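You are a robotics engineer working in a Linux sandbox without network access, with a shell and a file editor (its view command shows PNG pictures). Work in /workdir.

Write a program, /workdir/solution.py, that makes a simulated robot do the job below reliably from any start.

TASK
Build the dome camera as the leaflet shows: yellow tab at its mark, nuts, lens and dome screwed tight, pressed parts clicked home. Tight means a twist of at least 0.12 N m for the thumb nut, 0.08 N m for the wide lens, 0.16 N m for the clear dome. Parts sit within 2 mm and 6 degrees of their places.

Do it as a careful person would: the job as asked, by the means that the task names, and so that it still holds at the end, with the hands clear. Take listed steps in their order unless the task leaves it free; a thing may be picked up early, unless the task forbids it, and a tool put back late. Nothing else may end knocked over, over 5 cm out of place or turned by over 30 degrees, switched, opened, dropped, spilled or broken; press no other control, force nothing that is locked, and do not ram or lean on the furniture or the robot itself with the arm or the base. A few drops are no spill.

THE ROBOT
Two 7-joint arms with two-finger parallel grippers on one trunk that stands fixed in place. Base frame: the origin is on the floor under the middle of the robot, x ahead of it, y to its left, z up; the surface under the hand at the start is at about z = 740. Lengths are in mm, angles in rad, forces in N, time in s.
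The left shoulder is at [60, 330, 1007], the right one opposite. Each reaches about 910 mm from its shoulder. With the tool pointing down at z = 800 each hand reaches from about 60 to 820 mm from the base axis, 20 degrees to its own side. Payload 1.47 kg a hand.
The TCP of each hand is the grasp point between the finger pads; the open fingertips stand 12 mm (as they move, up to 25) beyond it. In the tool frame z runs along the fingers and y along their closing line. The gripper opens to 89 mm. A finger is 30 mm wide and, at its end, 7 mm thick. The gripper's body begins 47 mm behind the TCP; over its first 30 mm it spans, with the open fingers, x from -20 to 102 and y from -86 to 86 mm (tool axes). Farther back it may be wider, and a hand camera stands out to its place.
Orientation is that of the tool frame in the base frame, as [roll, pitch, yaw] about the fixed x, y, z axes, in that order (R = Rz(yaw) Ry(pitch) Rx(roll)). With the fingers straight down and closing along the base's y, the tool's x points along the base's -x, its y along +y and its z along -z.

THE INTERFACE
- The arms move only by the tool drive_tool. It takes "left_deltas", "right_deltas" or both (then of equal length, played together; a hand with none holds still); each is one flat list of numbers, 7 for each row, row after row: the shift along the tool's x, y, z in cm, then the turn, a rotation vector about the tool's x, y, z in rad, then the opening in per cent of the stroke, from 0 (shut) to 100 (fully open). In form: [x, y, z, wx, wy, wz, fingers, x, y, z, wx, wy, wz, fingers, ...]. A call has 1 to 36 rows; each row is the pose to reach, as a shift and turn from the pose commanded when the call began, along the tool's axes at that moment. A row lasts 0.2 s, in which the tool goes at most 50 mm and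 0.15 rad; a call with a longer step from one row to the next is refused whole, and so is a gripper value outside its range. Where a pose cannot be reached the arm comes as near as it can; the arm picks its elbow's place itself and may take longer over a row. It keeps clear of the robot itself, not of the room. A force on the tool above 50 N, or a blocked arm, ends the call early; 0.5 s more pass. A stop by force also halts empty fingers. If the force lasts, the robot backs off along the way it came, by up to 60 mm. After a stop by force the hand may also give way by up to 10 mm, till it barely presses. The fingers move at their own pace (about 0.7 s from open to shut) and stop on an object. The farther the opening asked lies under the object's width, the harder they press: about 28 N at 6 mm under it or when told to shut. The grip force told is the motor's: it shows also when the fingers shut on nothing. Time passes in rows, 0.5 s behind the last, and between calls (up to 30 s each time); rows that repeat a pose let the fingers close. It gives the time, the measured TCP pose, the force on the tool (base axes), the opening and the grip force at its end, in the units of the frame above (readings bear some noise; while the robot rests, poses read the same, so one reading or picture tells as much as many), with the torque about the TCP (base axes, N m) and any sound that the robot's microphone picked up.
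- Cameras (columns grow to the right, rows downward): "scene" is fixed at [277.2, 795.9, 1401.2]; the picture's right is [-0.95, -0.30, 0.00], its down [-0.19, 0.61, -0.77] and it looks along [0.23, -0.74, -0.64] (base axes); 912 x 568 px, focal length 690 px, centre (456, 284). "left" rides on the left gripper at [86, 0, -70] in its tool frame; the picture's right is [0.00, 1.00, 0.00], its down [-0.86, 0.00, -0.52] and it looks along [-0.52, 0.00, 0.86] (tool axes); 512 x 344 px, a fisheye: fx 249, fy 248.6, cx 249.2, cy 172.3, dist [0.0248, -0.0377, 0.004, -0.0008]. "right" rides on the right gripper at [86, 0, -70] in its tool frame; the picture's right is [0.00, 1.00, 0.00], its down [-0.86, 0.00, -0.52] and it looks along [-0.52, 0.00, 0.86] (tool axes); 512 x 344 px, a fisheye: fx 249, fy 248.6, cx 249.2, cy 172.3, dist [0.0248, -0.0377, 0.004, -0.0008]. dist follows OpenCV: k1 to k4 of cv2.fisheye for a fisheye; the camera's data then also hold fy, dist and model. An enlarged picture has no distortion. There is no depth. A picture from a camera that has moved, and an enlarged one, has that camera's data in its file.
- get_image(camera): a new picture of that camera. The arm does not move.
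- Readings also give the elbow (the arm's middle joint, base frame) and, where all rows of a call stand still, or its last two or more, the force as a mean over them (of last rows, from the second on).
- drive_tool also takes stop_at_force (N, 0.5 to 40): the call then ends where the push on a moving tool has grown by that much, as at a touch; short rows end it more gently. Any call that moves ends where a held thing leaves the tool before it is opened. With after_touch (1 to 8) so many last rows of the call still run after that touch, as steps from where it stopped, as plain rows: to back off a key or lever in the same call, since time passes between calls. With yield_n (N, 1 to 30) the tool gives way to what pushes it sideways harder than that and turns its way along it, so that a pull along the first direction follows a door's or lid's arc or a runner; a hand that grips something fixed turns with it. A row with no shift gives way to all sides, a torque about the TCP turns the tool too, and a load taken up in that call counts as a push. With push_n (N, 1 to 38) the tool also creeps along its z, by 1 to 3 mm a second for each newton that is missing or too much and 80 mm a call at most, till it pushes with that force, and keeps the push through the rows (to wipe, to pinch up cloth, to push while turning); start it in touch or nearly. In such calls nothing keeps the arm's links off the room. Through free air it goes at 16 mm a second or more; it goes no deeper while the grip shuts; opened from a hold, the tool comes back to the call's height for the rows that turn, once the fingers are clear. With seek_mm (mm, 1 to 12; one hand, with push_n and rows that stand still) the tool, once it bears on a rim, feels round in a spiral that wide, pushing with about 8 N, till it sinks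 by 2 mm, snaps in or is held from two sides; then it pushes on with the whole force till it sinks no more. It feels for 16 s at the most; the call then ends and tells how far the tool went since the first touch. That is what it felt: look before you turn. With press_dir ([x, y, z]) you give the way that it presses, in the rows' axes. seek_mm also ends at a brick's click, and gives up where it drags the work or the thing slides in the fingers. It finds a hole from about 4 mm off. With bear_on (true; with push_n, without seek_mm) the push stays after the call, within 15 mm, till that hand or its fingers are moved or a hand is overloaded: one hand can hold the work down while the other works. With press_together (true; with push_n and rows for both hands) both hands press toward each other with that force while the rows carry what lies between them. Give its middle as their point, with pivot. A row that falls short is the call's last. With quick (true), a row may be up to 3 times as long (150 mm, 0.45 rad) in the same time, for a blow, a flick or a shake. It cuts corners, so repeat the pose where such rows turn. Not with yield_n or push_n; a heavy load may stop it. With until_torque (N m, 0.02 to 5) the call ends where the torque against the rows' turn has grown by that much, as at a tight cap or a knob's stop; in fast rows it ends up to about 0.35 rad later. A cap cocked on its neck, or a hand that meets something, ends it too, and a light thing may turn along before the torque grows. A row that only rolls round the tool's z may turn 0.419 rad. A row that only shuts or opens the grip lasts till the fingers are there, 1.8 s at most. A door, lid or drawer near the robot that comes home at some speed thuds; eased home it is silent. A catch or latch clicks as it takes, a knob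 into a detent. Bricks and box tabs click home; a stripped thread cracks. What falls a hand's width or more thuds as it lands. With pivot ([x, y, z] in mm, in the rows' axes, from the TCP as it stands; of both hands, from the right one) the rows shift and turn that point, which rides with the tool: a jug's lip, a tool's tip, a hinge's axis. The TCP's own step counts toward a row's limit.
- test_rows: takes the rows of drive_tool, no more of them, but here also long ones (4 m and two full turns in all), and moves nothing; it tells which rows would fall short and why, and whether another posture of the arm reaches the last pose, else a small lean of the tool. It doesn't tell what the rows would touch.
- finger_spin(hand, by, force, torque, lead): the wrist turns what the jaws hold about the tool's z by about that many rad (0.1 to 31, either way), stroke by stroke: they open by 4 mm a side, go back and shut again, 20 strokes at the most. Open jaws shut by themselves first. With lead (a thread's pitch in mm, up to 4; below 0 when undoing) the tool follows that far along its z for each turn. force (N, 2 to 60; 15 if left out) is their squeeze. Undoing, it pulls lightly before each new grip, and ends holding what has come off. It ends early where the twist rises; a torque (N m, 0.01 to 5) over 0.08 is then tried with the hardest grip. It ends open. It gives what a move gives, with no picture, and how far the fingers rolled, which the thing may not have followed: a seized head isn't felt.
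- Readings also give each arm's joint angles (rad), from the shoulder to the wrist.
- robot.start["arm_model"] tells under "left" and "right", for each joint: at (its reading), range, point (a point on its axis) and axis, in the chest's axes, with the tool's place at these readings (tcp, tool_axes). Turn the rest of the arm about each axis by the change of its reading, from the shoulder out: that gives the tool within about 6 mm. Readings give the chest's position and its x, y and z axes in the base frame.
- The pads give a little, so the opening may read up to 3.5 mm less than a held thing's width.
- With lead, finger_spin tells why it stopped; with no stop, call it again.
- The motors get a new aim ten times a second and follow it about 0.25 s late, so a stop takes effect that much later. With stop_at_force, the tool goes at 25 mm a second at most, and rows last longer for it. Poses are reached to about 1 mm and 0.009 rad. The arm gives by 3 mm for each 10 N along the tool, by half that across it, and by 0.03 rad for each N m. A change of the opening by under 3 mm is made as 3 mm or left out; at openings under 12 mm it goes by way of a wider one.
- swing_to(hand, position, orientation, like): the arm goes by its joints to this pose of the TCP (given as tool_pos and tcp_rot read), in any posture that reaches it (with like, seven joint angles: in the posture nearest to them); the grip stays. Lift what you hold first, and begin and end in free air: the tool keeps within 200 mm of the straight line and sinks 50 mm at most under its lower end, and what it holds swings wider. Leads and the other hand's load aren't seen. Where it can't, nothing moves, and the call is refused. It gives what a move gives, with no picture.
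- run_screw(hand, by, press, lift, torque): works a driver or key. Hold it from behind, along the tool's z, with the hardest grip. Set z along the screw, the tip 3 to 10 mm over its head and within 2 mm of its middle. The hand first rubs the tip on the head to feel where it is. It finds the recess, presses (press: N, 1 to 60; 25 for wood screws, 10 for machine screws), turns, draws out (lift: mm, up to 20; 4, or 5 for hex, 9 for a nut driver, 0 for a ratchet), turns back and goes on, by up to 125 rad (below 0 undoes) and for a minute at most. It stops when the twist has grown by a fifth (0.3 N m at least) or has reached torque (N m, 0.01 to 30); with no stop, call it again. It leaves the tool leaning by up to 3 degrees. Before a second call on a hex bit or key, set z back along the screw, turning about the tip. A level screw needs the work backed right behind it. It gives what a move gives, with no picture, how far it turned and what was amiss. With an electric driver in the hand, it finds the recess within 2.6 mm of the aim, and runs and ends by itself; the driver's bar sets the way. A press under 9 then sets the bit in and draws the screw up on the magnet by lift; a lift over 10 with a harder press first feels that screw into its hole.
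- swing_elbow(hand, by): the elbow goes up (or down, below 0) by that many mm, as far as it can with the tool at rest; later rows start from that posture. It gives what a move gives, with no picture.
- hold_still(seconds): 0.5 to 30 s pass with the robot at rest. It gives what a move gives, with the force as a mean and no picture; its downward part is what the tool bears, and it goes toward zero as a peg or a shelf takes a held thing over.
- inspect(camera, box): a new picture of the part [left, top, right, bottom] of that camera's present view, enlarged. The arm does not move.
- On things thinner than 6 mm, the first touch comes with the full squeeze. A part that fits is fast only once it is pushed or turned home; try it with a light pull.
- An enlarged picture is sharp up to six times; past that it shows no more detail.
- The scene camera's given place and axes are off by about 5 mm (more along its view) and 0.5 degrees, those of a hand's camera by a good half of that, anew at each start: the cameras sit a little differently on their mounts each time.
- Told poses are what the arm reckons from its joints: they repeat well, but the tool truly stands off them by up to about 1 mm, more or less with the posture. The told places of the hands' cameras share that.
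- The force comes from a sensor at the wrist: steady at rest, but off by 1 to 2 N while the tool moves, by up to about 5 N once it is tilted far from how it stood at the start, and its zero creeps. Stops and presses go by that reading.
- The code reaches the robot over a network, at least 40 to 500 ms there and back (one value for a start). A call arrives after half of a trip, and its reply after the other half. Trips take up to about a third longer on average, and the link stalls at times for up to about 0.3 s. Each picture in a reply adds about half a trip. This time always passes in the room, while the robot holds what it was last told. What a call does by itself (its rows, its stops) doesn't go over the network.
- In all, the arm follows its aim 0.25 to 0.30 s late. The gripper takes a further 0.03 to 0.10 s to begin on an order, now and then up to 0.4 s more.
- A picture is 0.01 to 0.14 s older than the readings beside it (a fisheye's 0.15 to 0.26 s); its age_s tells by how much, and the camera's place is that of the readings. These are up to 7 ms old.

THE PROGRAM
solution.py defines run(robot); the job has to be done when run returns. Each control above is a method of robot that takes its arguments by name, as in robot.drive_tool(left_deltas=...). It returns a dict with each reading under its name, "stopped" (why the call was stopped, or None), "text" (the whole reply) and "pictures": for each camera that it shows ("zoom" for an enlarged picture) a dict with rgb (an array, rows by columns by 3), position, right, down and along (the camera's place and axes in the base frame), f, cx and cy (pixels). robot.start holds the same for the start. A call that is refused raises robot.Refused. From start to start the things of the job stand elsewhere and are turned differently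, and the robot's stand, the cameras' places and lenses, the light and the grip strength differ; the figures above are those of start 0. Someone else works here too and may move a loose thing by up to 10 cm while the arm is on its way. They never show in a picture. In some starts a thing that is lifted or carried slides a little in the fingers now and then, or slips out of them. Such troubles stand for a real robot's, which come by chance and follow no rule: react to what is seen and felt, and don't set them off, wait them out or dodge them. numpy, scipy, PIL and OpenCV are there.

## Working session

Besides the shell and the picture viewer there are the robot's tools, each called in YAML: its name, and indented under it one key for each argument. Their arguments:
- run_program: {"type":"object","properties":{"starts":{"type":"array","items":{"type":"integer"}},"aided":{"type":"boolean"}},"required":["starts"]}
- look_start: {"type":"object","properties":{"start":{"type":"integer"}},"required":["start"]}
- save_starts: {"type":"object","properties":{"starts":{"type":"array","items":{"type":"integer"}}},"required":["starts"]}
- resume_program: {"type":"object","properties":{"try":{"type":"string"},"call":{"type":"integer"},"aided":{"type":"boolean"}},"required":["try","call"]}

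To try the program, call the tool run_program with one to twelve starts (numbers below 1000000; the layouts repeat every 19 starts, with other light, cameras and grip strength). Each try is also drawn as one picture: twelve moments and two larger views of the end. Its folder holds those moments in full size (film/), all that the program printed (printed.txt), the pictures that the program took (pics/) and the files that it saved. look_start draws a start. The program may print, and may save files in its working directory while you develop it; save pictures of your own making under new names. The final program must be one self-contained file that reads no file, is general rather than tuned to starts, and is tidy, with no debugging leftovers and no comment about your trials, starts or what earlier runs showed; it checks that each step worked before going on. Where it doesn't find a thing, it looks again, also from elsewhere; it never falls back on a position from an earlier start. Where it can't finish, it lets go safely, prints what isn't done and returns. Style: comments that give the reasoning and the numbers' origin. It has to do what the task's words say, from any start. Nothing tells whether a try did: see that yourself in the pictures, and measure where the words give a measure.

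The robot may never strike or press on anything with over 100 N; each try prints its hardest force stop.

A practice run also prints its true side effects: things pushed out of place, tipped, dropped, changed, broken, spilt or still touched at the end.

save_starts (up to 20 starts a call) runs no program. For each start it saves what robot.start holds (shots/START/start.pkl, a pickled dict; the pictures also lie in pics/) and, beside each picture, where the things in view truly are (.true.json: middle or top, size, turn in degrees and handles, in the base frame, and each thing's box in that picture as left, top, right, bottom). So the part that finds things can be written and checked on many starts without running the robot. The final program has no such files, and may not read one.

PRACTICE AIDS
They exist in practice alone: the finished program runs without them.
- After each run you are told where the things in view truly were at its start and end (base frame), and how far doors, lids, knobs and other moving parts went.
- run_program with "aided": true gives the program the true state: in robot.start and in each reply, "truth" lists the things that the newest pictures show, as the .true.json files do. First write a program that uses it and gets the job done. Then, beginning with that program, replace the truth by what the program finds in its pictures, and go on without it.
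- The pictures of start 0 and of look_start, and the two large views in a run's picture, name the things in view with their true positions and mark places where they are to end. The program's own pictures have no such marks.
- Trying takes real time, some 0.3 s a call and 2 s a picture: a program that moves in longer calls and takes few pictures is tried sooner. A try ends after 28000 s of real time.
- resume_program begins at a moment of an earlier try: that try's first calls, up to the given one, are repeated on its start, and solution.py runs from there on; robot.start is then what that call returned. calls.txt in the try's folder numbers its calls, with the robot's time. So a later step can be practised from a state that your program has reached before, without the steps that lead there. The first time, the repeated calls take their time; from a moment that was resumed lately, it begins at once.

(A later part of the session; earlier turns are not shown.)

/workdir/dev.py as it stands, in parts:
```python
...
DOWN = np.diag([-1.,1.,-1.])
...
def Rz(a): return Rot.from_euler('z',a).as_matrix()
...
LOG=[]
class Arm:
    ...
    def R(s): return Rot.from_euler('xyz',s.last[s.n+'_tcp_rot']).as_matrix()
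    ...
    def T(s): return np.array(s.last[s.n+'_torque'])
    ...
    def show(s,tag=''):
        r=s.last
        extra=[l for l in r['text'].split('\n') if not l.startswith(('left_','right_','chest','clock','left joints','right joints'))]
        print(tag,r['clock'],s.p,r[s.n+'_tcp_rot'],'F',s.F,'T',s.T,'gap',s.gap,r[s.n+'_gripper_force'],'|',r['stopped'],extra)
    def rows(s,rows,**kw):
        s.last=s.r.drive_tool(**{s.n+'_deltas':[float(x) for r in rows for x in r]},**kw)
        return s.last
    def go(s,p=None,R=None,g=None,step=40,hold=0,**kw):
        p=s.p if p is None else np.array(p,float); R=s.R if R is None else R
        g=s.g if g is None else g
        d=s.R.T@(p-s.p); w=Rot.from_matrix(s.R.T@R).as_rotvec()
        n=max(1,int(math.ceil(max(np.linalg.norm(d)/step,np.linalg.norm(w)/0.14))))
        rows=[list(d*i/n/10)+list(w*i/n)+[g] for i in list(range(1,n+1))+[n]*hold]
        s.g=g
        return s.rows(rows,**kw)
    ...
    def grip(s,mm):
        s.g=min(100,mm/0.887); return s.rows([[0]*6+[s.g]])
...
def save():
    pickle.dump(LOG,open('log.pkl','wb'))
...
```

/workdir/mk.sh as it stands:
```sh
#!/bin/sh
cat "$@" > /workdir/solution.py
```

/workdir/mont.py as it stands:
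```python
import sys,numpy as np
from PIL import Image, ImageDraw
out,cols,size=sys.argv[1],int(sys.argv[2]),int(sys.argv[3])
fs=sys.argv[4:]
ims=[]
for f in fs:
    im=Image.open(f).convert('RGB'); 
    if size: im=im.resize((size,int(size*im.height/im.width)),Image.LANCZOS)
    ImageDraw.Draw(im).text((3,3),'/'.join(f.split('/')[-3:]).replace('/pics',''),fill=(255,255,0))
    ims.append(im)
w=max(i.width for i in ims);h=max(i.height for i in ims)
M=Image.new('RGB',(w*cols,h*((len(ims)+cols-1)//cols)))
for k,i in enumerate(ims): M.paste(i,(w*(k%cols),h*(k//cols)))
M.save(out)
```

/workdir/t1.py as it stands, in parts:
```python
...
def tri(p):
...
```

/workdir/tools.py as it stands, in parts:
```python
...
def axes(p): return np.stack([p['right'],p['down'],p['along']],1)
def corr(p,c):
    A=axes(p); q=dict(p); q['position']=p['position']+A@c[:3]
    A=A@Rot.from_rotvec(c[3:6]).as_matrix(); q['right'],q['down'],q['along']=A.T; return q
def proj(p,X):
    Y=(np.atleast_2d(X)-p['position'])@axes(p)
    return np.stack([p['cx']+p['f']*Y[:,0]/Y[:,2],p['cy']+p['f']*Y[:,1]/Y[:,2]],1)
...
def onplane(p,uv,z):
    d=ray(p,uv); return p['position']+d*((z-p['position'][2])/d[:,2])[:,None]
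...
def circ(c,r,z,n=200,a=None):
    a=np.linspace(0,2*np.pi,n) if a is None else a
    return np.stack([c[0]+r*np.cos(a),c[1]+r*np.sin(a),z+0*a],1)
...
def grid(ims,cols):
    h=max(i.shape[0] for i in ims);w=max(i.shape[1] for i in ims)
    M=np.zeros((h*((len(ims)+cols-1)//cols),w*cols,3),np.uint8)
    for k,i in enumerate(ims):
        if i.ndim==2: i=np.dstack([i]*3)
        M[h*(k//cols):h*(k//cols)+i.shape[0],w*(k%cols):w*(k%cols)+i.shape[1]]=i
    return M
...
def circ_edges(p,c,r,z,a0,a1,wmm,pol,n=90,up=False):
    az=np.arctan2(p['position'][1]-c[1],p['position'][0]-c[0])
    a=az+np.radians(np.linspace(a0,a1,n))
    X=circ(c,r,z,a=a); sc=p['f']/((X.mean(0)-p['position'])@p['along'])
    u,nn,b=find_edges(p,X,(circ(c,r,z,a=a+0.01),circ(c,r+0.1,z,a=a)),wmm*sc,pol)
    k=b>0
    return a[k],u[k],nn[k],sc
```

```bash
cd /workdir; python3 - <<'EOF'
from tools import *
np.set_printoptions(precision=3)
L=pickle.load(open('runs/006_start0/log.pkl','rb'))
for l in L:
    p=l['pic']
    print(l['hand'],l['p'],p['position']-l['p']-l['R']@[86,0,-70], Rot.from_matrix(l['R'].T@axes(p)).as_rotvec())
for i in range(19):
    s=pickle.load(open(f'shots/{i}/start.pkl','rb'))
    o=[]
    for h in ['left','right']:
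        p=s['pictures'][h];R=Rot.from_euler('xyz',s[h+'_tcp_rot']).as_matrix()
        o+=[p['position']-s[h+'_tool_pos']-R@[86,0,-70], Rot.from_matrix(R.T@axes(p)).as_rotvec(),p['f'],p['cx'],p['cy']]
    print(i,*o)
EOF
```

```text
left [523.8  42.1 899.9] [0.4   1.039 0.3  ] [-0.424 -0.426  1.528]
left [524.   42.4 839.9] [0.3   0.999 0.2  ] [-0.426 -0.426  1.529]
left [523.7  41.6 840.3] [0.62  0.7   0.572] [-0.426 -0.424  1.527]
left [524.6  41.8 839.7] [1.159 0.693 0.228] [-0.427 -0.425  1.527]
left [523.9  42.3 840.1] [1.054 0.739 0.357] [-0.427 -0.426  1.528]
left [523.7  41.8 900.6] [1.119 0.713 0.342] [-0.426 -0.425  1.528]
left [524.2  41.9 899.6] [0.71  0.622 0.13 ] [-0.426 -0.425  1.528]
left [523.7  42.5 799.2] [0.12  0.452 0.2  ] [-0.426 -0.425  1.528]
left [524.6  41.6 800.8] [0.46  0.875 0.328] [-0.425 -0.425  1.528]
left [400.5  99.3 829.9] [0.36  0.625 0.03 ] [-0.425 -0.425  1.528]
left [400.6  99.3 829.9] [0.26  0.625 0.13 ] [-0.425 -0.425  1.528]
left [400.6  99.3 829.9] [0.26  0.625 0.13 ] [-0.425 -0.425  1.528]
left [400.6  99.3 829.9] [0.26  0.625 0.13 ] [-0.425 -0.425  1.528]
left [400.6  99.3 829.9] [0.26  0.625 0.13 ] [-0.425 -0.425  1.528]
left [400.6  99.3 829.9] [0.26  0.625 0.13 ] [-0.425 -0.425  1.528]
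right [524.6  42.3 899.3] [-0.96   0.193  0.072] [-0.423 -0.425  1.527]
right [524.6  42.2 840.2] [-1.04   0.369  0.128] [-0.425 -0.426  1.528]
right [524.4  41.6 840.1] [-1.028  0.643  0.3  ] [-0.426 -0.427  1.527]
right [523.1  42.5 841.2] [-0.677  0.084  0.242] [-0.427 -0.426  1.527]
right [523.7  42.7 841. ] [-0.475  0.645  0.171] [-0.427 -0.425  1.528]
right [524.2  41.5 900.3] [-0.85   0.471  0.259] [-0.427 -0.426  1.527]
right [524.6  41.4 899.6] [-1.074  0.527  0.2  ] [-0.425 -0.427  1.528]
right [524.   41.4 798.7] [-0.903  0.787  0.972] [-0.425 -0.426  1.527]
right [523.5  41.8 801. ] [-1.251  0.349  0.031] [-0.426 -0.426  1.527]
right [ 400.  -100.7  830. ] [-0.921  0.349  0.245] [-0.424 -0.425  1.527]
right [ 400.  -100.7  829.9] [-1.06   0.349  0.072] [-0.426 -0.426  1.527]
right [ 400.  -100.7  829.9] [-1.06   0.349  0.072] [-0.426 -0.426  1.527]
right [ 400.  -100.7  829.9] [-0.921  0.349  0.245] [-0.424 -0.425  1.527]
right [ 400.  -100.7  829.9] [-0.921  0.349  0.245] [-0.424 -0.425  1.527]
right [ 400.  -100.7  829.9] [-0.921  0.349  0.245] [-0.424 -0.425  1.527]
0 [0.24  0.924 0.472] [-0.425 -0.425  1.528] 249.0 249.2 172.3 [-1.16   0.393  0.272] [-0.424 -0.425  1.527] 249.0 249.2 172.3
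1 [ 0.44  -0.921  0.472] [-0.425 -0.425  1.529] 249.0 249.2 172.3 [0.2   0.809 0.2  ] [-0.426 -0.425  1.529] 249.0 249.2 172.3
2 [-0.9    0.923  0.5  ] [-0.427 -0.423  1.529] 249.0 249.2 172.3 [-0.8   -0.907  0.4  ] [-0.426 -0.425  1.53 ] 249.0 249.2 172.3
3 [-1.1   -0.664  0.6  ] [-0.426 -0.427  1.53 ] 249.0 249.2 172.3 [ 0.4   -0.595  0.1  ] [-0.425 -0.427  1.53 ] 249.0 249.2 172.3
4 [-1.1   -0.921  0.3  ] [-0.425 -0.426  1.528] 249.0 249.2 172.3 [0.63  0.139 0.314] [-0.426 -0.426  1.527] 249.0 249.2 172.3
5 [0.6   0.752 0.3  ] [-0.426 -0.426  1.527] 249.0 249.2 172.3 [-1.     0.536  0.   ] [-0.426 -0.425  1.528] 249.0 249.2 172.3
6 [-1.3    0.392  0.3  ] [-0.425 -0.427  1.528] 249.0 249.2 172.3 [-0.26  -0.777  0.272] [-0.426 -0.427  1.53 ] 249.0 249.2 172.3
7 [-1.06   0.82   0.372] [-0.427 -0.425  1.528] 249.0 249.2 172.3 [-0.9   -0.597  0.2  ] [-0.428 -0.426  1.528] 249.0 249.2 172.3
8 [-0.4    1.039  0.3  ] [-0.425 -0.426  1.529] 249.0 249.2 172.3 [-1.1    0.078  0.3  ] [-0.425 -0.425  1.529] 249.0 249.2 172.3
9 [-1.22   1.614  0.145] [-0.425 -0.426  1.528] 249.0 249.2 172.3 [-1.2   -0.379  0.1  ] [-0.427 -0.426  1.527] 249.0 249.2 172.3
10 [-0.84  -1.263  0.628] [-0.427 -0.427  1.528] 249.0 249.2 172.3 [0.8   0.094 0.2  ] [-0.427 -0.426  1.529] 249.0 249.2 172.3
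11 [ 0.7   -0.421  0.5  ] [-0.424 -0.425  1.529] 249.0 249.2 172.3 [-0.2    1.278  0.3  ] [-0.423 -0.425  1.528] 249.0 249.2 172.3
12 [-0.7    0.894  0.5  ] [-0.427 -0.425  1.529] 249.0 249.2 172.3 [-1.26  -1.093  0.072] [-0.427 -0.426  1.527] 249.0 249.2 172.3
13 [ 0.5   -0.594  0.1  ] [-0.426 -0.428  1.527] 249.0 249.2 172.3 [-0.     0.705  0.   ] [-0.426 -0.429  1.528] 249.0 249.2 172.3
14 [-1.4   -0.595  0.6  ] [-0.424 -0.426  1.527] 249.0 249.2 172.3 [ 0.5   -0.836  0.   ] [-0.425 -0.426  1.529] 249.0 249.2 172.3
15 [0.4   0.622 0.3  ] [-0.427 -0.425  1.53 ] 249.0 249.2 172.3 [-1.1    0.091  0.   ] [-0.426 -0.425  1.528] 249.0 249.2 172.3
16 [0.54  1.593 0.672] [-0.425 -0.426  1.531] 249.0 249.2 172.3 [-1.44   0.125  0.128] [-0.426 -0.426  1.531] 249.0 249.2 172.3
17 [-1.322 -1.012 -0.014] [-0.427 -0.428  1.529] 249.0 249.2 172.3 [ 0.779 -0.28   0.445] [-0.426 -0.425  1.528] 249.0 249.2 172.3
18 [ 0.9   -0.292  0.3  ] [-0.427 -0.426  1.528] 249.0 249.2 172.3 [-0.3    0.808  0.3  ] [-0.427 -0.425  1.528] 249.0 249.2 172.3
```

```bash
cd /workdir; cat > t2.py <<'EOF'
exec(open('t1.py').read().split('for hand in')[0])
import sys
E=[(56,3,-85,85,-1),(52,9.5,130,230,-1),(50.4,9.5,125,235,1)]
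RC=Rot.from_rotvec([-0.4256,-0.4256,1.528]).as_matrix()
def corr2(p,x):
    q=corr(p,x); q['f']=q['f']*(1+x[-1]); return q
for hand in ['right','left']:
  for k in [0,1,-1]:
    V=[]
    for l in L:
        if l['tag']=='base' and l['hand']==hand:
            p=dict(l['pic']); R=axes(p)@RC.T
            d=p['position']-l['p']-R@[86,0,-70]
            p['position']=p['position']-k*d; V.append(p)
    T=[tri(p) for p in V]
    x=np.r_[np.zeros(6),524,42,onplane(V[0],T[0],743)[:,:2].ravel(),np.array([e[:2] for e in E]).ravel(),0]
    def rt(x):
        X=np.c_[x[8:14].reshape(3,2),[743]*3]
        return [((proj(corr2(p,x),X)-t)*np.linalg.norm(X[0]-p['position'])/p['f']).ravel() for p,t in zip(V,T)]
    pri=lambda x:[x[:3]*0.03,x[3:6]*40,x[-1:]*20]
    x=least_squares(lambda x:np.concatenate(rt(x)+pri(x)+[x[6:8]-[524,42]]),x).x
    for w in [2,1.5,1,0.7,0.6]:
        M=[]
        for p in V:
            q=corr2(p,x)
            M.append([circ_edges(q,x[6:8],x[14+2*j],740+x[15+2*j],e[2],e[3],w,e[4],40) for j,e in enumerate(E)])
        def rc(x):
            return [[((proj(corr2(p,x),circ(x[6:8],x[14+2*j],740+x[15+2*j],a=a))-u)*n).sum(1)/sc for j,(a,u,n,sc) in enumerate(m)] for p,m in zip(V,M)]
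        r=least_squares(lambda x:np.concatenate(rt(x)+pri(x)+[0.5*b for a in rc(x) for b in a]),x,loss='soft_l1',f_scale=0.15); x=r.x
    print(hand,k,r.cost,x[:3],np.degrees(x[3:6]),x[6:8],x[8:14]-np.tile(x[6:8],3),x[14:-1],x[-1]*100)
    for a,b in zip(rt(x),rc(x)): print('   ',a,[ '%.2f/%.2f'%(np.median(c),np.std(c)) for c in b])
EOF
python3 t2.py
```

```text
right 0 6.294965142120169 [-2.43  0.65  9.27] [-0.14  0.32  0.01] [523.71  42.11] [31.84 18.17 36.45 29.69 24.28 27.48] [56.09  3.17 52.28  9.69 50.67  9.75] -1.836440682765991
    [-0.1  -0.45 -0.08 -0.47 -0.05 -0.46] ['0.37/0.20', '-0.25/0.10', '-0.35/0.06']
    [-0.04  0.   -0.07 -0.05  0.01 -0.07] ['0.06/0.05', '0.12/0.12', '0.08/0.04']
    [0.02 0.13 0.05 0.12 0.06 0.16] ['-0.05/0.08', '0.17/0.10', '0.06/0.06']
    [-0.42 -0.11 -0.43 -0.09 -0.42 -0.12] ['0.04/0.27', '-0.17/0.12', '-0.18/0.18']
    [-0.    0.01  0.    0.03  0.02  0.01] ['-0.07/0.05', '-0.14/0.09', '-0.08/0.06']
    [ 0.03 -0.07  0.01 -0.13  0.05 -0.04] ['0.01/0.06', '0.01/0.08', '0.05/0.04']
    [0.11 0.37 0.13 0.37 0.16 0.36] ['-0.33/0.18', '0.39/0.12', '0.27/0.09']
    [-0.09 -0.16 -0.1  -0.08 -0.06 -0.03] ['-0.10/0.06', '-0.28/0.06', '-0.25/0.03']
    [0.19 0.18 0.2  0.16 0.25 0.19] ['0.07/0.16', '0.27/0.07', '0.33/0.14']
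right 1 6.019261960557102 [-1.76  1.16  7.45] [0.04 0.14 0.03] [524.7   41.88] [31.67 17.97 36.27 29.41 24.18 27.23] [55.79  3.1  52.11  9.36 50.54  9.39] -0.4303476208748482
    [-0.15 -0.61 -0.11 -0.61 -0.1  -0.62] ['0.37/0.22', '-0.43/0.10', '-0.47/0.07']
    [-0.07  0.04 -0.08  0.01 -0.02 -0.03] ['-0.09/0.07', '0.06/0.11', '0.06/0.06']
    [0.12 0.08 0.15 0.06 0.14 0.09] ['0.02/0.13', '0.13/0.16', '0.04/0.12']
    [-0.11  0.15 -0.13  0.23 -0.08  0.14] ['-0.19/0.07', '-0.10/0.15', '0.00/0.05']
    [-0.31 -0.38 -0.27 -0.36 -0.27 -0.41] ['0.24/0.27', '-0.44/0.16', '-0.37/0.16']
    [-0.04 -0.02 -0.05 -0.07 -0.02 -0.02] ['0.02/0.08', '0.11/0.10', '0.18/0.05']
    [0.01 0.22 0.   0.23 0.04 0.21] ['-0.16/0.11', '0.26/0.11', '0.21/0.06']
    [-0.14 -0.14 -0.17 -0.09 -0.15 -0.05] ['0.04/0.07', '-0.03/0.06', '-0.03/0.05']
    [0.07 0.09 0.09 0.11 0.11 0.09] ['0.00/0.12', '0.07/0.11', '0.13/0.16']
right -1 6.048128261709563 [-2.57  0.41  9.51] [-0.27  0.37  0.1 ] [522.78  42.48] [32.3  18.3  37.   29.93 24.66 27.7 ] [56.69  3.47 52.7   9.94 51.18  9.83] -2.9425256655680245
    [-0.05 -0.04 -0.05 -0.05 -0.01 -0.05] ['0.29/0.13', '-0.01/0.11', '-0.07/0.06']
    [-0.12  0.03 -0.18 -0.02 -0.09 -0.03] ['0.13/0.05', '0.06/0.11', '-0.01/0.05']
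    [-0.1   0.15 -0.05  0.17 -0.05  0.22] ['-0.01/0.06', '-0.03/0.09', '-0.15/0.05']
    [-0.8  -0.52 -0.78 -0.57 -0.82 -0.53] ['0.00/0.44', '-0.51/0.18', '-0.25/0.27']
    [0.09 0.21 0.09 0.19 0.13 0.22] ['-0.28/0.13', '-0.06/0.10', '0.00/0.05']
    [-0.08 -0.21 -0.12 -0.33 -0.05 -0.15] ['0.10/0.10', '-0.08/0.12', '-0.04/0.07']
    [0.32 0.52 0.39 0.51 0.37 0.53] ['-0.37/0.24', '0.40/0.11', '0.35/0.13']
    [-0.22 -0.43 -0.21 -0.29 -0.13 -0.23] ['-0.12/0.11', '0.33/0.00', 'nan/nan']
    [0.13 0.11 0.09 0.08 0.15 0.14] ['0.11/0.20', '0.12/0.07', '0.12/0.13']
left 0 3.7340363292226844 [1.89 1.05 3.52] [ 0.02  0.26 -0.1 ] [525.17  41.67] [31.94 18.   36.61 29.45 24.43 27.31] [56.05  2.88 52.05  9.79 50.52  9.75] -0.6098663954296036
    [-0.02 -0.05 -0.08 -0.11 -0.02 -0.01] ['-0.07/0.04', '-0.01/0.11', '-0.10/0.05']
    [ 0.09  0.02  0.08 -0.03  0.08  0.06] ['-0.06/0.09', '0.10/0.11', '0.01/0.06']
    [ 0.07 -0.04  0.08 -0.02  0.13 -0.04] ['-0.03/0.07', '-0.07/0.08', '-0.04/0.04']
    [ 0.11  0.04 -0.    0.09  0.12  0.05] ['0.05/0.10', '-0.02/0.12', '0.02/0.04']
    [ 0.03 -0.03 -0.02 -0.07  0.03 -0.04] ['0.12/0.08', '0.05/0.07', '0.06/0.04']
    [ 0.33 -0.02  0.34  0.02  0.31  0.01] ['0.04/0.23', '0.09/0.12', '0.12/0.14']
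    [-0.43  0.   -0.42  0.01 -0.38  0.08] ['0.00/0.30', '-0.09/0.20', '0.01/0.21']
    [-0.27  0.2  -0.31  0.38 -0.22  0.25] ['-0.18/0.18', '0.20/0.17', '0.25/0.16']
    [ 0.04 -0.29 -0.05 -0.34 -0.06 -0.23] ['0.05/0.07', '-0.25/0.08', '-0.24/0.04']
left 1 3.981543381327984 [2.58 1.1  3.67] [0.08 0.08 0.03] [524.48  40.83] [31.89 17.84 36.58 29.24 24.42 27.14] [55.9   2.89 52.05  9.53 50.48  9.55] -0.6209464121624604
    [-0.01 -0.07 -0.08 -0.11 -0.03 -0.02] ['-0.11/0.06', '-0.07/0.11', '-0.12/0.05']
    [ 0.07 -0.03  0.06 -0.06  0.05  0.  ] ['-0.01/0.08', '0.00/0.11', '-0.07/0.09']
    [0.08 0.17 0.08 0.18 0.13 0.17] ['-0.11/0.09', '0.13/0.06', '0.15/0.05']
    [-0.19 -0.05 -0.29 -0.   -0.16 -0.03] ['0.13/0.15', '-0.08/0.05', '-0.07/0.10']
    [-0.01  0.08 -0.04  0.03  0.01  0.07] ['0.09/0.08', '0.18/0.08', '0.20/0.04']
    [ 0.44 -0.11  0.48 -0.07  0.45 -0.09] ['0.15/0.32', '-0.01/0.15', '0.01/0.20']
    [-0.38  0.02 -0.36 -0.   -0.34  0.07] ['-0.13/0.30', '-0.09/0.21', '-0.01/0.20']
    [0.13 0.07 0.07 0.25 0.17 0.13] ['-0.02/0.11', '0.05/0.05', '0.10/0.05']
    [-0.15 -0.2  -0.24 -0.23 -0.26 -0.14] ['0.09/0.13', '-0.20/0.14', '-0.22/0.06']
left -1 4.9843925866600705 [2.16 0.66 4.12] [-0.14  0.17 -0.09] [525.89  42.56] [32.02 17.99 36.73 29.5  24.49 27.34] [56.17  2.78 52.18  9.91 50.51 10.05] -0.9581871926756577
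    [ 0.03 -0.1  -0.01 -0.14  0.03 -0.05] ['-0.04/0.08', '-0.06/0.12', '-0.13/0.07']
    [0.01 0.1  0.03 0.06 0.   0.15] ['-0.14/0.08', '0.20/0.13', '0.13/0.06']
    [-0.02 -0.25 -0.01 -0.23  0.03 -0.25] ['-0.03/0.08', '-0.20/0.11', '-0.16/0.04']
    [0.29 0.15 0.15 0.2  0.3  0.15] ['-0.03/0.20', '0.11/0.18', '0.16/0.12']
    [-0.13 -0.1  -0.21 -0.16 -0.12 -0.11] ['0.17/0.08', '-0.08/0.13', '-0.05/0.08']
    [0.21 0.05 0.18 0.07 0.2  0.08] ['0.02/0.17', '0.14/0.07', '0.15/0.11']
    [-0.39 -0.05 -0.39 -0.03 -0.33  0.02] ['0.11/0.27', '-0.08/0.17', '0.01/0.18']
    [-0.91  0.41 -0.93  0.58 -0.83  0.44] ['0.07/0.44', '0.28/0.29', '0.29/0.27']
    [ 0.02 -0.27 -0.05 -0.3  -0.07 -0.19] ['0.01/0.07', '-0.16/0.08', '-0.14/0.05']
numpy/_core/fromnumeric.py:3860: RuntimeWarning: Mean of empty slice.
  return _methods._mean(a, axis=axis, dtype=dtype,
numpy/_core/_methods.py:144: RuntimeWarning: invalid value encountered in scalar divide
  ret = ret.dtype.type(ret / rcount)
numpy/_core/_methods.py:222: RuntimeWarning: Degrees of freedom <= 0 for slice
  ret = _var(a, axis=axis, dtype=dtype, out=out, ddof=ddof,
numpy/_core/_methods.py:180: RuntimeWarning: invalid value encountered in divide
  arrmean = um.true_divide(arrmean, div, out=arrmean,
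numpy/_core/_methods.py:214: RuntimeWarning: invalid value encountered in scalar divide
  ret = ret.dtype.type(ret / rcount)
```

```bash
cd /workdir; cat > e1.py <<'EOF'
def run(robot):
    t0=time.time()
    L=Arm(robot,'left');Rr=Arm(robot,'right')
    Rr.go([400,-380,980],DOWN)
    def shot(a,tag,b):
        z=robot.inspect(camera=a.n,box=b)['pictures']['zoom']
        LOG.append(dict(tag=tag,hand=a.n,p=a.p,R=a.R,gap=a.gap,pic=z,box=b,q=a.last[a.n+'_joint angles']))
    for a,ys in [(L,[130,420]),(Rr,[-100,-380])]:
        for y,xs in zip(ys,[[250,400,550],[550,400,250]]):
            for x in xs:
                a.go([x+86,y,960],DOWN,hold=1)
                if np.linalg.norm(a.p-[x+86,y,960])>5: a.show('short')
                shot(a,'survey',[121,0,377,220])
        a.go([520,ys[1],900],DOWN)
        for g,h in [(88.7,135),(60,100),(30,65),(13,50)]:
            a.grip(g); a.rows([[0]*6+[a.g]])
            shot(a,'fingers',[249-h,230-h+ (0 if h<120 else -25),249+h,min(344,230+h)])
        a.go([400,ys[1],980],DOWN,100)
    save()
    print('real',time.time()-t0)
EOF
./mk.sh dev.py e1.py
```

```text
(no output)
```

run_program:
  starts: [0,1,2,3,4,5,6,7,8,9]

```text
start 0: the program ran to its end; ended at 49 s after 53 calls; force stops 0; side effects: none; picture: runs/007_start0/film.png
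truly, at the start (base frame, mm): camera base middle [524.0, 42.0, 752.0], turned 129.0 degrees; spacer sleeve middle [506.0, 176.0, 745.0], turned 43.0 degrees; spacer sleeve middle [659.0, 41.0, 745.0], turned -25.0 degrees; spacer sleeve middle [386.0, 10.0, 745.0], turned 13.0 degrees; round board middle [598.0, 287.0, 763.0], turned -118.0 degrees; drying capsule middle [526.0, 372.0, 755.0], turned -29.0 degrees; light seal middle [414.0, -163.0, 753.0], turned 93.0 degrees; dome liner middle [622.0, -170.0, 760.0], turned 62.0 degrees; thumb nut middle [561.0, 207.0, 754.0], turned -130.0 degrees; thumb nut middle [485.0, 292.0, 754.0], turned -104.0 degrees; thumb nut middle [512.0, 319.0, 754.0], turned 47.0 degrees; microphone middle [512.0, 436.0, 755.0], turned 136.0 degrees; radio card middle [477.0, 399.0, 751.0], turned 153.0 degrees; night module middle [720.0, 67.0, 750.0], turned -51.0 degrees; infrared ring middle [511.0, -159.0, 755.0], turned 153.0 degrees; wide lens middle [408.0, -251.0, 754.0], turned -1.0 degrees
truly, at the end (base frame, mm): camera base middle [524.0, 42.0, 752.0], turned 129.0 degrees; spacer sleeve middle [506.0, 176.0, 745.0], turned 43.0 degrees; spacer sleeve middle [659.0, 41.0, 745.0], turned -25.0 degrees; spacer sleeve middle [386.0, 10.0, 745.0], turned 13.0 degrees; round board middle [598.0, 287.0, 763.0], turned -118.0 degrees; drying capsule middle [526.0, 372.0, 755.0], turned -29.0 degrees; light seal middle [414.0, -163.0, 753.0], turned 93.0 degrees; dome liner middle [622.0, -170.0, 760.0], turned 62.0 degrees; thumb nut middle [561.0, 207.0, 754.0], turned -130.0 degrees; thumb nut middle [485.0, 292.0, 754.0], turned -104.0 degrees; thumb nut middle [512.0, 319.0, 754.0], turned 47.0 degrees; microphone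 middle [512.0, 436.0, 755.0], turned 136.0 degrees; radio card middle [477.0, 399.0, 751.0], turned 153.0 degrees; night module middle [720.0, 67.0, 750.0], turned -51.0 degrees; infrared ring middle [511.0, -159.0, 755.0], turned 153.0 degrees; wide lens middle [408.0, -251.0, 754.0], turned -1.0 degrees
real 55.48373103141785

start 1: the program ran to its end; ended at 47 s after 53 calls; force stops 0; side effects: none; picture: runs/007_start1/film.png
truly, at the start (base frame, mm): camera base middle [586.0, -43.0, 752.0], turned -1.0 degrees; spacer sleeve middle [709.0, 426.0, 745.0], turned 154.0 degrees; spacer sleeve middle [670.0, -84.0, 745.0], turned -105.0 degrees; spacer sleeve middle [580.0, 199.0, 753.0], turned 70.0 degrees; round board middle [667.0, 303.0, 763.0], turned 63.0 degrees; drying capsule middle [715.0, -36.0, 747.0], turned -45.0 degrees; light seal middle [411.0, -247.0, 745.0], turned -98.0 degrees; dome liner middle [449.0, -50.0, 752.0], turned 105.0 degrees; thumb nut middle [623.0, 153.0, 754.0], turned -1.0 degrees; thumb nut middle [548.0, 185.0, 754.0], turned -90.0 degrees; thumb nut middle [651.0, 202.0, 754.0], turned -73.0 degrees; microphone middle [488.0, 428.0, 747.0], turned 12.0 degrees; radio card middle [462.0, 33.0, 743.0], turned 54.0 degrees; night module middle [718.0, 152.0, 758.0], turned 25.0 degrees; infrared ring middle [597.0, -200.0, 755.0], turned -120.0 degrees; wide lens middle [492.0, -225.0, 754.0], turned 106.0 degrees
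truly, at the end (base frame, mm): camera base middle [586.0, -43.0, 752.0], turned -1.0 degrees; spacer sleeve middle [709.0, 426.0, 745.0], turned 154.0 degrees; spacer sleeve middle [670.0, -84.0, 745.0], turned -105.0 degrees; spacer sleeve middle [580.0, 199.0, 753.0], turned 70.0 degrees; round board middle [667.0, 303.0, 763.0], turned 63.0 degrees; drying capsule middle [715.0, -36.0, 747.0], turned -45.0 degrees; light seal middle [411.0, -247.0, 745.0], turned -98.0 degrees; dome liner middle [449.0, -50.0, 752.0], turned 105.0 degrees; thumb nut middle [623.0, 153.0, 754.0], turned -1.0 degrees; thumb nut middle [548.0, 185.0, 754.0], turned -90.0 degrees; thumb nut middle [651.0, 202.0, 754.0], turned -73.0 degrees; microphone middle [488.0, 428.0, 747.0], turned 12.0 degrees; radio card middle [462.0, 33.0, 743.0], turned 54.0 degrees; night module middle [718.0, 152.0, 758.0], turned 25.0 degrees; infrared ring middle [597.0, -200.0, 755.0], turned -120.0 degrees; wide lens middle [492.0, -225.0, 754.0], turned 106.0 degrees
real 52.87930130958557

start 2: the program ran to its end; ended at 67 s after 53 calls; force stops 0; side effects: none; picture: runs/007_start2/film.png
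truly, at the start (base frame, mm): camera base middle [517.0, 21.0, 752.0], turned -90.0 degrees; spacer sleeve middle [598.0, 31.0, 745.0], turned 163.0 degrees; spacer sleeve middle [480.0, 163.0, 753.0], turned 140.0 degrees; spacer sleeve middle [530.0, 402.0, 753.0], turned -23.0 degrees; round board middle [503.0, 309.0, 763.0], turned -103.0 degrees; drying capsule middle [384.0, 261.0, 755.0], turned -103.0 degrees; light seal middle [247.0, -44.0, 745.0], turned 104.0 degrees; dome liner middle [359.0, -284.0, 760.0], turned -72.0 degrees; thumb nut middle [418.0, 38.0, 746.0], turned 147.0 degrees; thumb nut middle [507.0, 215.0, 754.0], turned -176.0 degrees; thumb nut middle [417.0, 294.0, 754.0], turned -90.0 degrees; microphone middle [282.0, 406.0, 747.0], turned 66.0 degrees; radio card middle [371.0, 14.0, 743.0], turned -148.0 degrees; night module middle [396.0, 86.0, 750.0], turned -44.0 degrees; infrared ring middle [299.0, 42.0, 747.0], turned 23.0 degrees; wide lens middle [256.0, -210.0, 746.0], turned -28.0 degrees
truly, at the end (base frame, mm): camera base middle [517.0, 21.0, 752.0], turned -90.0 degrees; spacer sleeve middle [598.0, 31.0, 745.0], turned 163.0 degrees; spacer sleeve middle [480.0, 163.0, 753.0], turned 140.0 degrees; spacer sleeve middle [530.0, 402.0, 753.0], turned -23.0 degrees; round board middle [503.0, 309.0, 763.0], turned -103.0 degrees; drying capsule middle [384.0, 261.0, 755.0], turned -103.0 degrees; light seal middle [247.0, -44.0, 745.0], turned 104.0 degrees; dome liner middle [359.0, -284.0, 760.0], turned -72.0 degrees; thumb nut middle [418.0, 38.0, 746.0], turned 147.0 degrees; thumb nut middle [507.0, 215.0, 754.0], turned -176.0 degrees; thumb nut middle [417.0, 294.0, 754.0], turned -90.0 degrees;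 microphone middle [282.0, 406.0, 747.0], turned 66.0 degrees; radio card middle [371.0, 14.0, 743.0], turned -148.0 degrees; night module middle [396.0, 86.0, 750.0], turned -44.0 degrees; infrared ring middle [299.0, 42.0, 747.0], turned 23.0 degrees; wide lens middle [256.0, -210.0, 746.0], turned -28.0 degrees
real 63.3218994140625

start 3: the program ran to its end; ended at 54 s after 53 calls; force stops 0; side effects: none; picture: runs/007_start3/film.png
truly, at the start (base frame, mm): camera base middle [577.0, -60.0, 752.0], turned 17.0 degrees; spacer sleeve middle [413.0, 79.0, 745.0], turned -15.0 degrees; spacer sleeve middle [461.0, 87.0, 753.0], turned 44.0 degrees; spacer sleeve middle [624.0, 291.0, 753.0], turned -169.0 degrees; round board middle [662.0, 199.0, 763.0], turned 34.0 degrees; drying capsule middle [525.0, 367.0, 747.0], turned -18.0 degrees; light seal middle [430.0, -76.0, 745.0], turned 42.0 degrees; dome liner middle [565.0, -399.0, 760.0], turned 57.0 degrees; thumb nut middle [668.0, 97.0, 754.0], turned 121.0 degrees; thumb nut middle [546.0, 149.0, 754.0], turned 171.0 degrees; thumb nut middle [561.0, 183.0, 754.0], turned 149.0 degrees; microphone middle [412.0, -19.0, 747.0], turned 100.0 degrees; radio card middle [413.0, 232.0, 743.0], turned -135.0 degrees; night module middle [563.0, 239.0, 758.0], turned -178.0 degrees; infrared ring middle [412.0, -242.0, 747.0], turned 108.0 degrees; wide lens middle [415.0, -349.0, 746.0], turned -121.0 degrees
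truly, at the end (base frame, mm): camera base middle [577.0, -60.0, 752.0], turned 17.0 degrees; spacer sleeve middle [413.0, 79.0, 745.0], turned -15.0 degrees; spacer sleeve middle [461.0, 87.0, 753.0], turned 44.0 degrees; spacer sleeve middle [624.0, 291.0, 753.0], turned -169.0 degrees; round board middle [662.0, 199.0, 763.0], turned 34.0 degrees; drying capsule middle [525.0, 367.0, 747.0], turned -18.0 degrees; light seal middle [430.0, -76.0, 745.0], turned 42.0 degrees; dome liner middle [565.0, -399.0, 760.0], turned 57.0 degrees; thumb nut middle [668.0, 97.0, 754.0], turned 121.0 degrees; thumb nut middle [546.0, 149.0, 754.0], turned 171.0 degrees; thumb nut middle [561.0, 183.0, 754.0], turned 149.0 degrees; microphone middle [412.0, -19.0, 747.0], turned 100.0 degrees; radio card middle [413.0, 232.0, 743.0], turned -135.0 degrees; night module middle [563.0, 239.0, 758.0], turned -178.0 degrees; infrared ring middle [412.0, -242.0, 747.0], turned 108.0 degrees; wide lens middle [415.0, -349.0, 746.0], turned -121.0 degrees
real 59.867470264434814

start 4: the program ran to its end; ended at 48 s after 53 calls; force stops 0; side effects: none; picture: runs/007_start4/film.png
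truly, at the start (base frame, mm): camera base middle [632.0, -99.0, 752.0], turned -98.0 degrees; spacer sleeve middle [413.0, 284.0, 745.0], turned -43.0 degrees; spacer sleeve middle [490.0, 185.0, 753.0], turned -118.0 degrees; spacer sleeve middle [704.0, -9.0, 745.0], turned -177.0 degrees; round board middle [692.0, 223.0, 763.0], turned -129.0 degrees; drying capsule middle [551.0, 147.0, 755.0], turned 77.0 degrees; light seal middle [545.0, -224.0, 753.0], turned -143.0 degrees; dome liner middle [510.0, -120.0, 752.0], turned -29.0 degrees; thumb nut middle [490.0, -40.0, 746.0], turned -111.0 degrees; thumb nut middle [627.0, 122.0, 754.0], turned 70.0 degrees; thumb nut middle [595.0, 193.0, 754.0], turned 0.0 degrees; microphone middle [602.0, -5.0, 747.0], turned 2.0 degrees; radio card middle [766.0, -164.0, 743.0], turned -75.0 degrees; night module middle [499.0, 248.0, 758.0], turned -97.0 degrees; infrared ring middle [467.0, -244.0, 755.0], turned -88.0 degrees; wide lens middle [477.0, -353.0, 754.0], turned -59.0 degrees
truly, at the end (base frame, mm): camera base middle [632.0, -99.0, 752.0], turned -98.0 degrees; spacer sleeve middle [413.0, 284.0, 745.0], turned -43.0 degrees; spacer sleeve middle [490.0, 185.0, 753.0], turned -118.0 degrees; spacer sleeve middle [704.0, -9.0, 745.0], turned -177.0 degrees; round board middle [692.0, 223.0, 763.0], turned -129.0 degrees; drying capsule middle [551.0, 147.0, 755.0], turned 77.0 degrees; light seal middle [545.0, -224.0, 753.0], turned -143.0 degrees; dome liner middle [510.0, -120.0, 752.0], turned -29.0 degrees; thumb nut middle [490.0, -40.0, 746.0], turned -111.0 degrees; thumb nut middle [627.0, 122.0, 754.0], turned 70.0 degrees; thumb nut middle [595.0, 193.0, 754.0], turned 0.0 degrees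; microphone middle [602.0, -5.0, 747.0], turned 2.0 degrees; radio card middle [766.0, -164.0, 743.0], turned -75.0 degrees; night module middle [499.0, 248.0, 758.0], turned -97.0 degrees; infrared ring middle [467.0, -244.0, 755.0], turned -88.0 degrees; wide lens middle [477.0, -353.0, 754.0], turned -59.0 degrees
real 54.55269527435303

start 5: the program ran to its end; ended at 52 s after 53 calls; force stops 0; side effects: none; picture: runs/007_start5/film.png
truly, at the start (base frame, mm): camera base middle [433.0, -72.0, 752.0], turned -170.0 degrees; spacer sleeve middle [576.0, -89.0, 745.0], turned -100.0 degrees; spacer sleeve middle [261.0, 314.0, 745.0], turned -31.0 degrees; spacer sleeve middle [251.0, 156.0, 745.0], turned 109.0 degrees; round board middle [490.0, 256.0, 763.0], turned -177.0 degrees; drying capsule middle [257.0, 274.0, 747.0], turned 20.0 degrees; light seal middle [567.0, -133.0, 745.0], turned -170.0 degrees; dome liner middle [315.0, -146.0, 752.0], turned -160.0 degrees; thumb nut middle [550.0, 3.0, 746.0], turned 125.0 degrees; thumb nut middle [424.0, 153.0, 754.0], turned -64.0 degrees; thumb nut middle [503.0, 176.0, 754.0], turned -162.0 degrees; microphone middle [420.0, 370.0, 747.0], turned 85.0 degrees; radio card middle [533.0, -47.0, 743.0], turned 125.0 degrees; night module middle [498.0, 95.0, 758.0], turned -54.0 degrees; infrared ring middle [359.0, -253.0, 755.0], turned 7.0 degrees; wide lens middle [240.0, -345.0, 746.0], turned 143.0 degrees
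truly, at the end (base frame, mm): camera base middle [433.0, -72.0, 752.0], turned -170.0 degrees; spacer sleeve middle [576.0, -89.0, 745.0], turned -100.0 degrees; spacer sleeve middle [261.0, 314.0, 745.0], turned -31.0 degrees; spacer sleeve middle [251.0, 156.0, 745.0], turned 109.0 degrees; round board middle [490.0, 256.0, 763.0], turned -177.0 degrees; drying capsule middle [257.0, 274.0, 747.0], turned 20.0 degrees; light seal middle [567.0, -133.0, 745.0], turned -170.0 degrees; dome liner middle [315.0, -146.0, 752.0], turned -160.0 degrees; thumb nut middle [550.0, 3.0, 746.0], turned 125.0 degrees; thumb nut middle [424.0, 153.0, 754.0], turned -64.0 degrees; thumb nut middle [503.0, 176.0, 754.0], turned -162.0 degrees; microphone middle [420.0, 370.0, 747.0], turned 85.0 degrees; radio card middle [533.0, -47.0, 743.0], turned 125.0 degrees; night module middle [498.0, 95.0, 758.0], turned -54.0 degrees; infrared ring middle [359.0, -253.0, 755.0], turned 7.0 degrees; wide lens middle [240.0, -345.0, 746.0], turned 143.0 degrees
real 56.923569679260254

start 6: the program ran to its end; ended at 56 s after 53 calls; force stops 0; side effects: none; picture: runs/007_start6/film.png
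truly, at the start (base frame, mm): camera base middle [534.0, -89.0, 752.0], turned 177.0 degrees; spacer sleeve middle [518.0, 0.0, 745.0], turned 58.0 degrees; spacer sleeve middle [663.0, 19.0, 745.0], turned 41.0 degrees; spacer sleeve middle [671.0, -24.0, 745.0], turned 150.0 degrees; round board middle [687.0, 245.0, 763.0], turned -166.0 degrees; drying capsule middle [480.0, 237.0, 747.0], turned 78.0 degrees; light seal middle [595.0, -400.0, 753.0], turned 18.0 degrees; dome liner middle [681.0, -213.0, 760.0], turned 127.0 degrees; thumb nut middle [562.0, 121.0, 754.0], turned -85.0 degrees; thumb nut middle [584.0, 194.0, 754.0], turned 17.0 degrees; thumb nut middle [541.0, 291.0, 754.0], turned -65.0 degrees; microphone middle [507.0, 158.0, 755.0], turned -4.0 degrees; radio card middle [727.0, -86.0, 743.0], turned 51.0 degrees; night module middle [778.0, -91.0, 750.0], turned 70.0 degrees; infrared ring middle [598.0, -322.0, 755.0], turned -87.0 degrees; wide lens middle [468.0, -296.0, 746.0], turned -141.0 degrees
truly, at the end (base frame, mm): camera base middle [534.0, -89.0, 752.0], turned 177.0 degrees; spacer sleeve middle [518.0, 0.0, 745.0], turned 58.0 degrees; spacer sleeve middle [663.0, 19.0, 745.0], turned 41.0 degrees; spacer sleeve middle [671.0, -24.0, 745.0], turned 150.0 degrees; round board middle [687.0, 245.0, 763.0], turned -166.0 degrees; drying capsule middle [480.0, 237.0, 747.0], turned 78.0 degrees; light seal middle [595.0, -400.0, 753.0], turned 18.0 degrees; dome liner middle [681.0, -213.0, 760.0], turned 127.0 degrees; thumb nut middle [562.0, 121.0, 754.0], turned -85.0 degrees; thumb nut middle [584.0, 194.0, 754.0], turned 17.0 degrees; thumb nut middle [541.0, 291.0, 754.0], turned -65.0 degrees; microphone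 middle [507.0, 158.0, 755.0], turned -4.0 degrees; radio card middle [727.0, -86.0, 743.0], turned 51.0 degrees; night module middle [778.0, -91.0, 750.0], turned 70.0 degrees; infrared ring middle [598.0, -322.0, 755.0], turned -87.0 degrees; wide lens middle [468.0, -296.0, 746.0], turned -141.0 degrees
real 59.3845317363739

start 7: the program ran to its end; ended at 54 s after 53 calls; force stops 0; side effects: none; picture: runs/007_start7/film.png
truly, at the start (base frame, mm): camera base middle [518.0, 4.0, 752.0], turned 91.0 degrees; spacer sleeve middle [475.0, 91.0, 745.0], turned -41.0 degrees; spacer sleeve middle [367.0, 284.0, 753.0], turned -95.0 degrees; spacer sleeve middle [489.0, 225.0, 753.0], turned -19.0 degrees; round board middle [529.0, 312.0, 763.0], turned -108.0 degrees; drying capsule middle [656.0, 455.0, 747.0], turned 62.0 degrees; light seal middle [475.0, -307.0, 753.0], turned 165.0 degrees; dome liner middle [307.0, -135.0, 752.0], turned -111.0 degrees; thumb nut middle [427.0, 230.0, 754.0], turned -128.0 degrees; thumb nut middle [433.0, 281.0, 754.0], turned 135.0 degrees; thumb nut middle [417.0, 324.0, 754.0], turned 65.0 degrees; microphone middle [440.0, 476.0, 747.0], turned 122.0 degrees; radio card middle [321.0, 111.0, 743.0], turned 145.0 degrees; night module middle [370.0, 7.0, 750.0], turned -56.0 degrees; infrared ring middle [457.0, -159.0, 755.0], turned -178.0 degrees; wide lens middle [428.0, -235.0, 754.0], turned -91.0 degrees
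truly, at the end (base frame, mm): camera base middle [518.0, 4.0, 752.0], turned 91.0 degrees; spacer sleeve middle [475.0, 91.0, 745.0], turned -41.0 degrees; spacer sleeve middle [367.0, 284.0, 753.0], turned -95.0 degrees; spacer sleeve middle [489.0, 225.0, 753.0], turned -19.0 degrees; round board middle [529.0, 312.0, 763.0], turned -108.0 degrees; drying capsule middle [656.0, 455.0, 747.0], turned 62.0 degrees; light seal middle [475.0, -307.0, 753.0], turned 165.0 degrees; dome liner middle [307.0, -135.0, 752.0], turned -111.0 degrees; thumb nut middle [427.0, 230.0, 754.0], turned -128.0 degrees; thumb nut middle [433.0, 281.0, 754.0], turned 135.0 degrees; thumb nut middle [417.0, 324.0, 754.0], turned 65.0 degrees; microphone middle [440.0, 476.0, 747.0], turned 122.0 degrees; radio card middle [321.0, 111.0, 743.0], turned 145.0 degrees; night module middle [370.0, 7.0, 750.0], turned -56.0 degrees; infrared ring middle [457.0, -159.0, 755.0], turned -178.0 degrees; wide lens middle [428.0, -235.0, 754.0], turned -91.0 degrees
real 55.83646202087402

start 8: the program ran to its end; ended at 66 s after 53 calls; force stops 0; side effects: none; picture: runs/007_start8/film.png
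truly, at the start (base frame, mm): camera base middle [626.0, 67.0, 752.0], turned 149.0 degrees; spacer sleeve middle [470.0, 444.0, 753.0], turned -157.0 degrees; spacer sleeve middle [581.0, 290.0, 753.0], turned 162.0 degrees; spacer sleeve middle [659.0, 216.0, 753.0], turned 126.0 degrees; round board middle [672.0, 385.0, 763.0], turned 154.0 degrees; drying capsule middle [807.0, 284.0, 747.0], turned 113.0 degrees; light seal middle [446.0, 22.0, 745.0], turned 46.0 degrees; dome liner middle [512.0, -226.0, 760.0], turned 70.0 degrees; thumb nut middle [607.0, 258.0, 754.0], turned -13.0 degrees; thumb nut middle [541.0, 330.0, 754.0], turned -178.0 degrees; thumb nut middle [534.0, 450.0, 754.0], turned -6.0 degrees; microphone middle [502.0, 250.0, 755.0], turned 147.0 degrees; radio card middle [413.0, 390.0, 743.0], turned 91.0 degrees; night module middle [699.0, 273.0, 758.0], turned 119.0 degrees; infrared ring middle [471.0, 100.0, 747.0], turned 89.0 degrees; wide lens middle [509.0, -139.0, 754.0], turned -64.0 degrees
truly, at the end (base frame, mm): camera base middle [626.0, 67.0, 752.0], turned 149.0 degrees; spacer sleeve middle [470.0, 444.0, 753.0], turned -157.0 degrees; spacer sleeve middle [581.0, 290.0, 753.0], turned 162.0 degrees; spacer sleeve middle [659.0, 216.0, 753.0], turned 126.0 degrees; round board middle [672.0, 385.0, 763.0], turned 154.0 degrees; drying capsule middle [807.0, 284.0, 747.0], turned 113.0 degrees; light seal middle [446.0, 22.0, 745.0], turned 46.0 degrees; dome liner middle [512.0, -226.0, 760.0], turned 70.0 degrees; thumb nut middle [607.0, 258.0, 754.0], turned -13.0 degrees; thumb nut middle [541.0, 330.0, 754.0], turned -178.0 degrees; thumb nut middle [534.0, 450.0, 754.0], turned -6.0 degrees; microphone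 middle [502.0, 250.0, 755.0], turned 147.0 degrees; radio card middle [413.0, 390.0, 743.0], turned 91.0 degrees; night module middle [699.0, 273.0, 758.0], turned 119.0 degrees; infrared ring middle [471.0, 100.0, 747.0], turned 89.0 degrees; wide lens middle [509.0, -139.0, 754.0], turned -64.0 degrees
real 68.06046962738037

start 9: the program ran to its end; ended at 51 s after 53 calls; force stops 0; side effects: none; picture: runs/007_start9/film.png
truly, at the start (base frame, mm): camera base middle [506.0, -92.0, 752.0], turned -176.0 degrees; spacer sleeve middle [326.0, -123.0, 745.0], turned -116.0 degrees; spacer sleeve middle [548.0, 317.0, 745.0], turned -74.0 degrees; spacer sleeve middle [418.0, 203.0, 753.0], turned -123.0 degrees; round board middle [559.0, 159.0, 763.0], turned -142.0 degrees; drying capsule middle [410.0, 249.0, 755.0], turned -134.0 degrees; light seal middle [322.0, -478.0, 745.0], turned -77.0 degrees; dome liner middle [524.0, -302.0, 760.0], turned 31.0 degrees; thumb nut middle [527.0, 13.0, 754.0], turned -173.0 degrees; thumb nut middle [444.0, 103.0, 754.0], turned 11.0 degrees; thumb nut middle [429.0, 162.0, 754.0], turned 154.0 degrees; microphone middle [388.0, -73.0, 747.0], turned -22.0 degrees; radio card middle [607.0, 13.0, 751.0], turned 95.0 degrees; night module middle [659.0, -104.0, 750.0], turned 64.0 degrees; infrared ring middle [333.0, -319.0, 747.0], turned -97.0 degrees; wide lens middle [398.0, -420.0, 754.0], turned -20.0 degrees
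truly, at the end (base frame, mm): camera base middle [506.0, -92.0, 752.0], turned -176.0 degrees; spacer sleeve middle [326.0, -123.0, 745.0], turned -116.0 degrees; spacer sleeve middle [548.0, 317.0, 745.0], turned -74.0 degrees; spacer sleeve middle [418.0, 203.0, 753.0], turned -123.0 degrees; round board middle [559.0, 159.0, 763.0], turned -142.0 degrees; drying capsule middle [410.0, 249.0, 755.0], turned -134.0 degrees; light seal middle [322.0, -478.0, 745.0], turned -77.0 degrees; dome liner middle [524.0, -302.0, 760.0], turned 31.0 degrees; thumb nut middle [527.0, 13.0, 754.0], turned -173.0 degrees; thumb nut middle [444.0, 103.0, 754.0], turned 11.0 degrees; thumb nut middle [429.0, 162.0, 754.0], turned 154.0 degrees; microphone middle [388.0, -73.0, 747.0], turned -22.0 degrees; radio card middle [607.0, 13.0, 751.0], turned 95.0 degrees; night module middle [659.0, -104.0, 750.0], turned 64.0 degrees; infrared ring middle [333.0, -319.0, 747.0], turned -97.0 degrees; wide lens middle [398.0, -420.0, 754.0], turned -20.0 degrees
real 56.48751425743103
```

```bash
cd /workdir; ls runs
```

```text
002_start0
003_start0
004_start0
005_start0
006_start0
007_start0
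007_start1
007_start2
007_start3
007_start4
007_start5
007_start6
007_start7
007_start8
007_start9
```

```bash
cd /workdir
cat > t3.py <<'EOF'
from tools import *
import sys
def mosaic(L,res=1.0,z=750):
    xs=np.arange(880,180,-res); ys=np.arange(620,-560,-res)
    X=np.stack(np.broadcast_arrays(xs[:,None],ys[None,:],z),-1).reshape(-1,3)
    best=np.full(len(X),-1.); out=np.zeros((len(X),3),np.uint8)
    for l in L:
        if l['tag']!='survey': continue
        p=l['pic']; uv=proj(p,X); d=X-p['position']; w=-d[:,2]/np.linalg.norm(d,axis=1)
        ok=(uv>1).all(1)&(uv<510).all(1)&(w>best)&(d@p['along']>0)
        u=uv.reshape(len(xs),len(ys),2).astype(np.float32)
        v=cv2.remap(p['rgb'],u[...,0],u[...,1],cv2.INTER_LINEAR).reshape(-1,3)
        out[ok]=v[ok]; best[ok]=w[ok]
    return out.reshape(len(xs),len(ys),3)
if __name__=='__main__':
    show(grid([mosaic(pickle.load(open(f'runs/007_start{s}/log.pkl','rb')),1.25) for s in (5,6,8,9)],2))
    show(grid([l['pic']['rgb'] for l in pickle.load(open(f'runs/007_start5/log.pkl','rb')) if l['tag']=='fingers'][:4],4),'tmp/m2.png')
EOF
python3 t3.py
```

```text
(no output)
```

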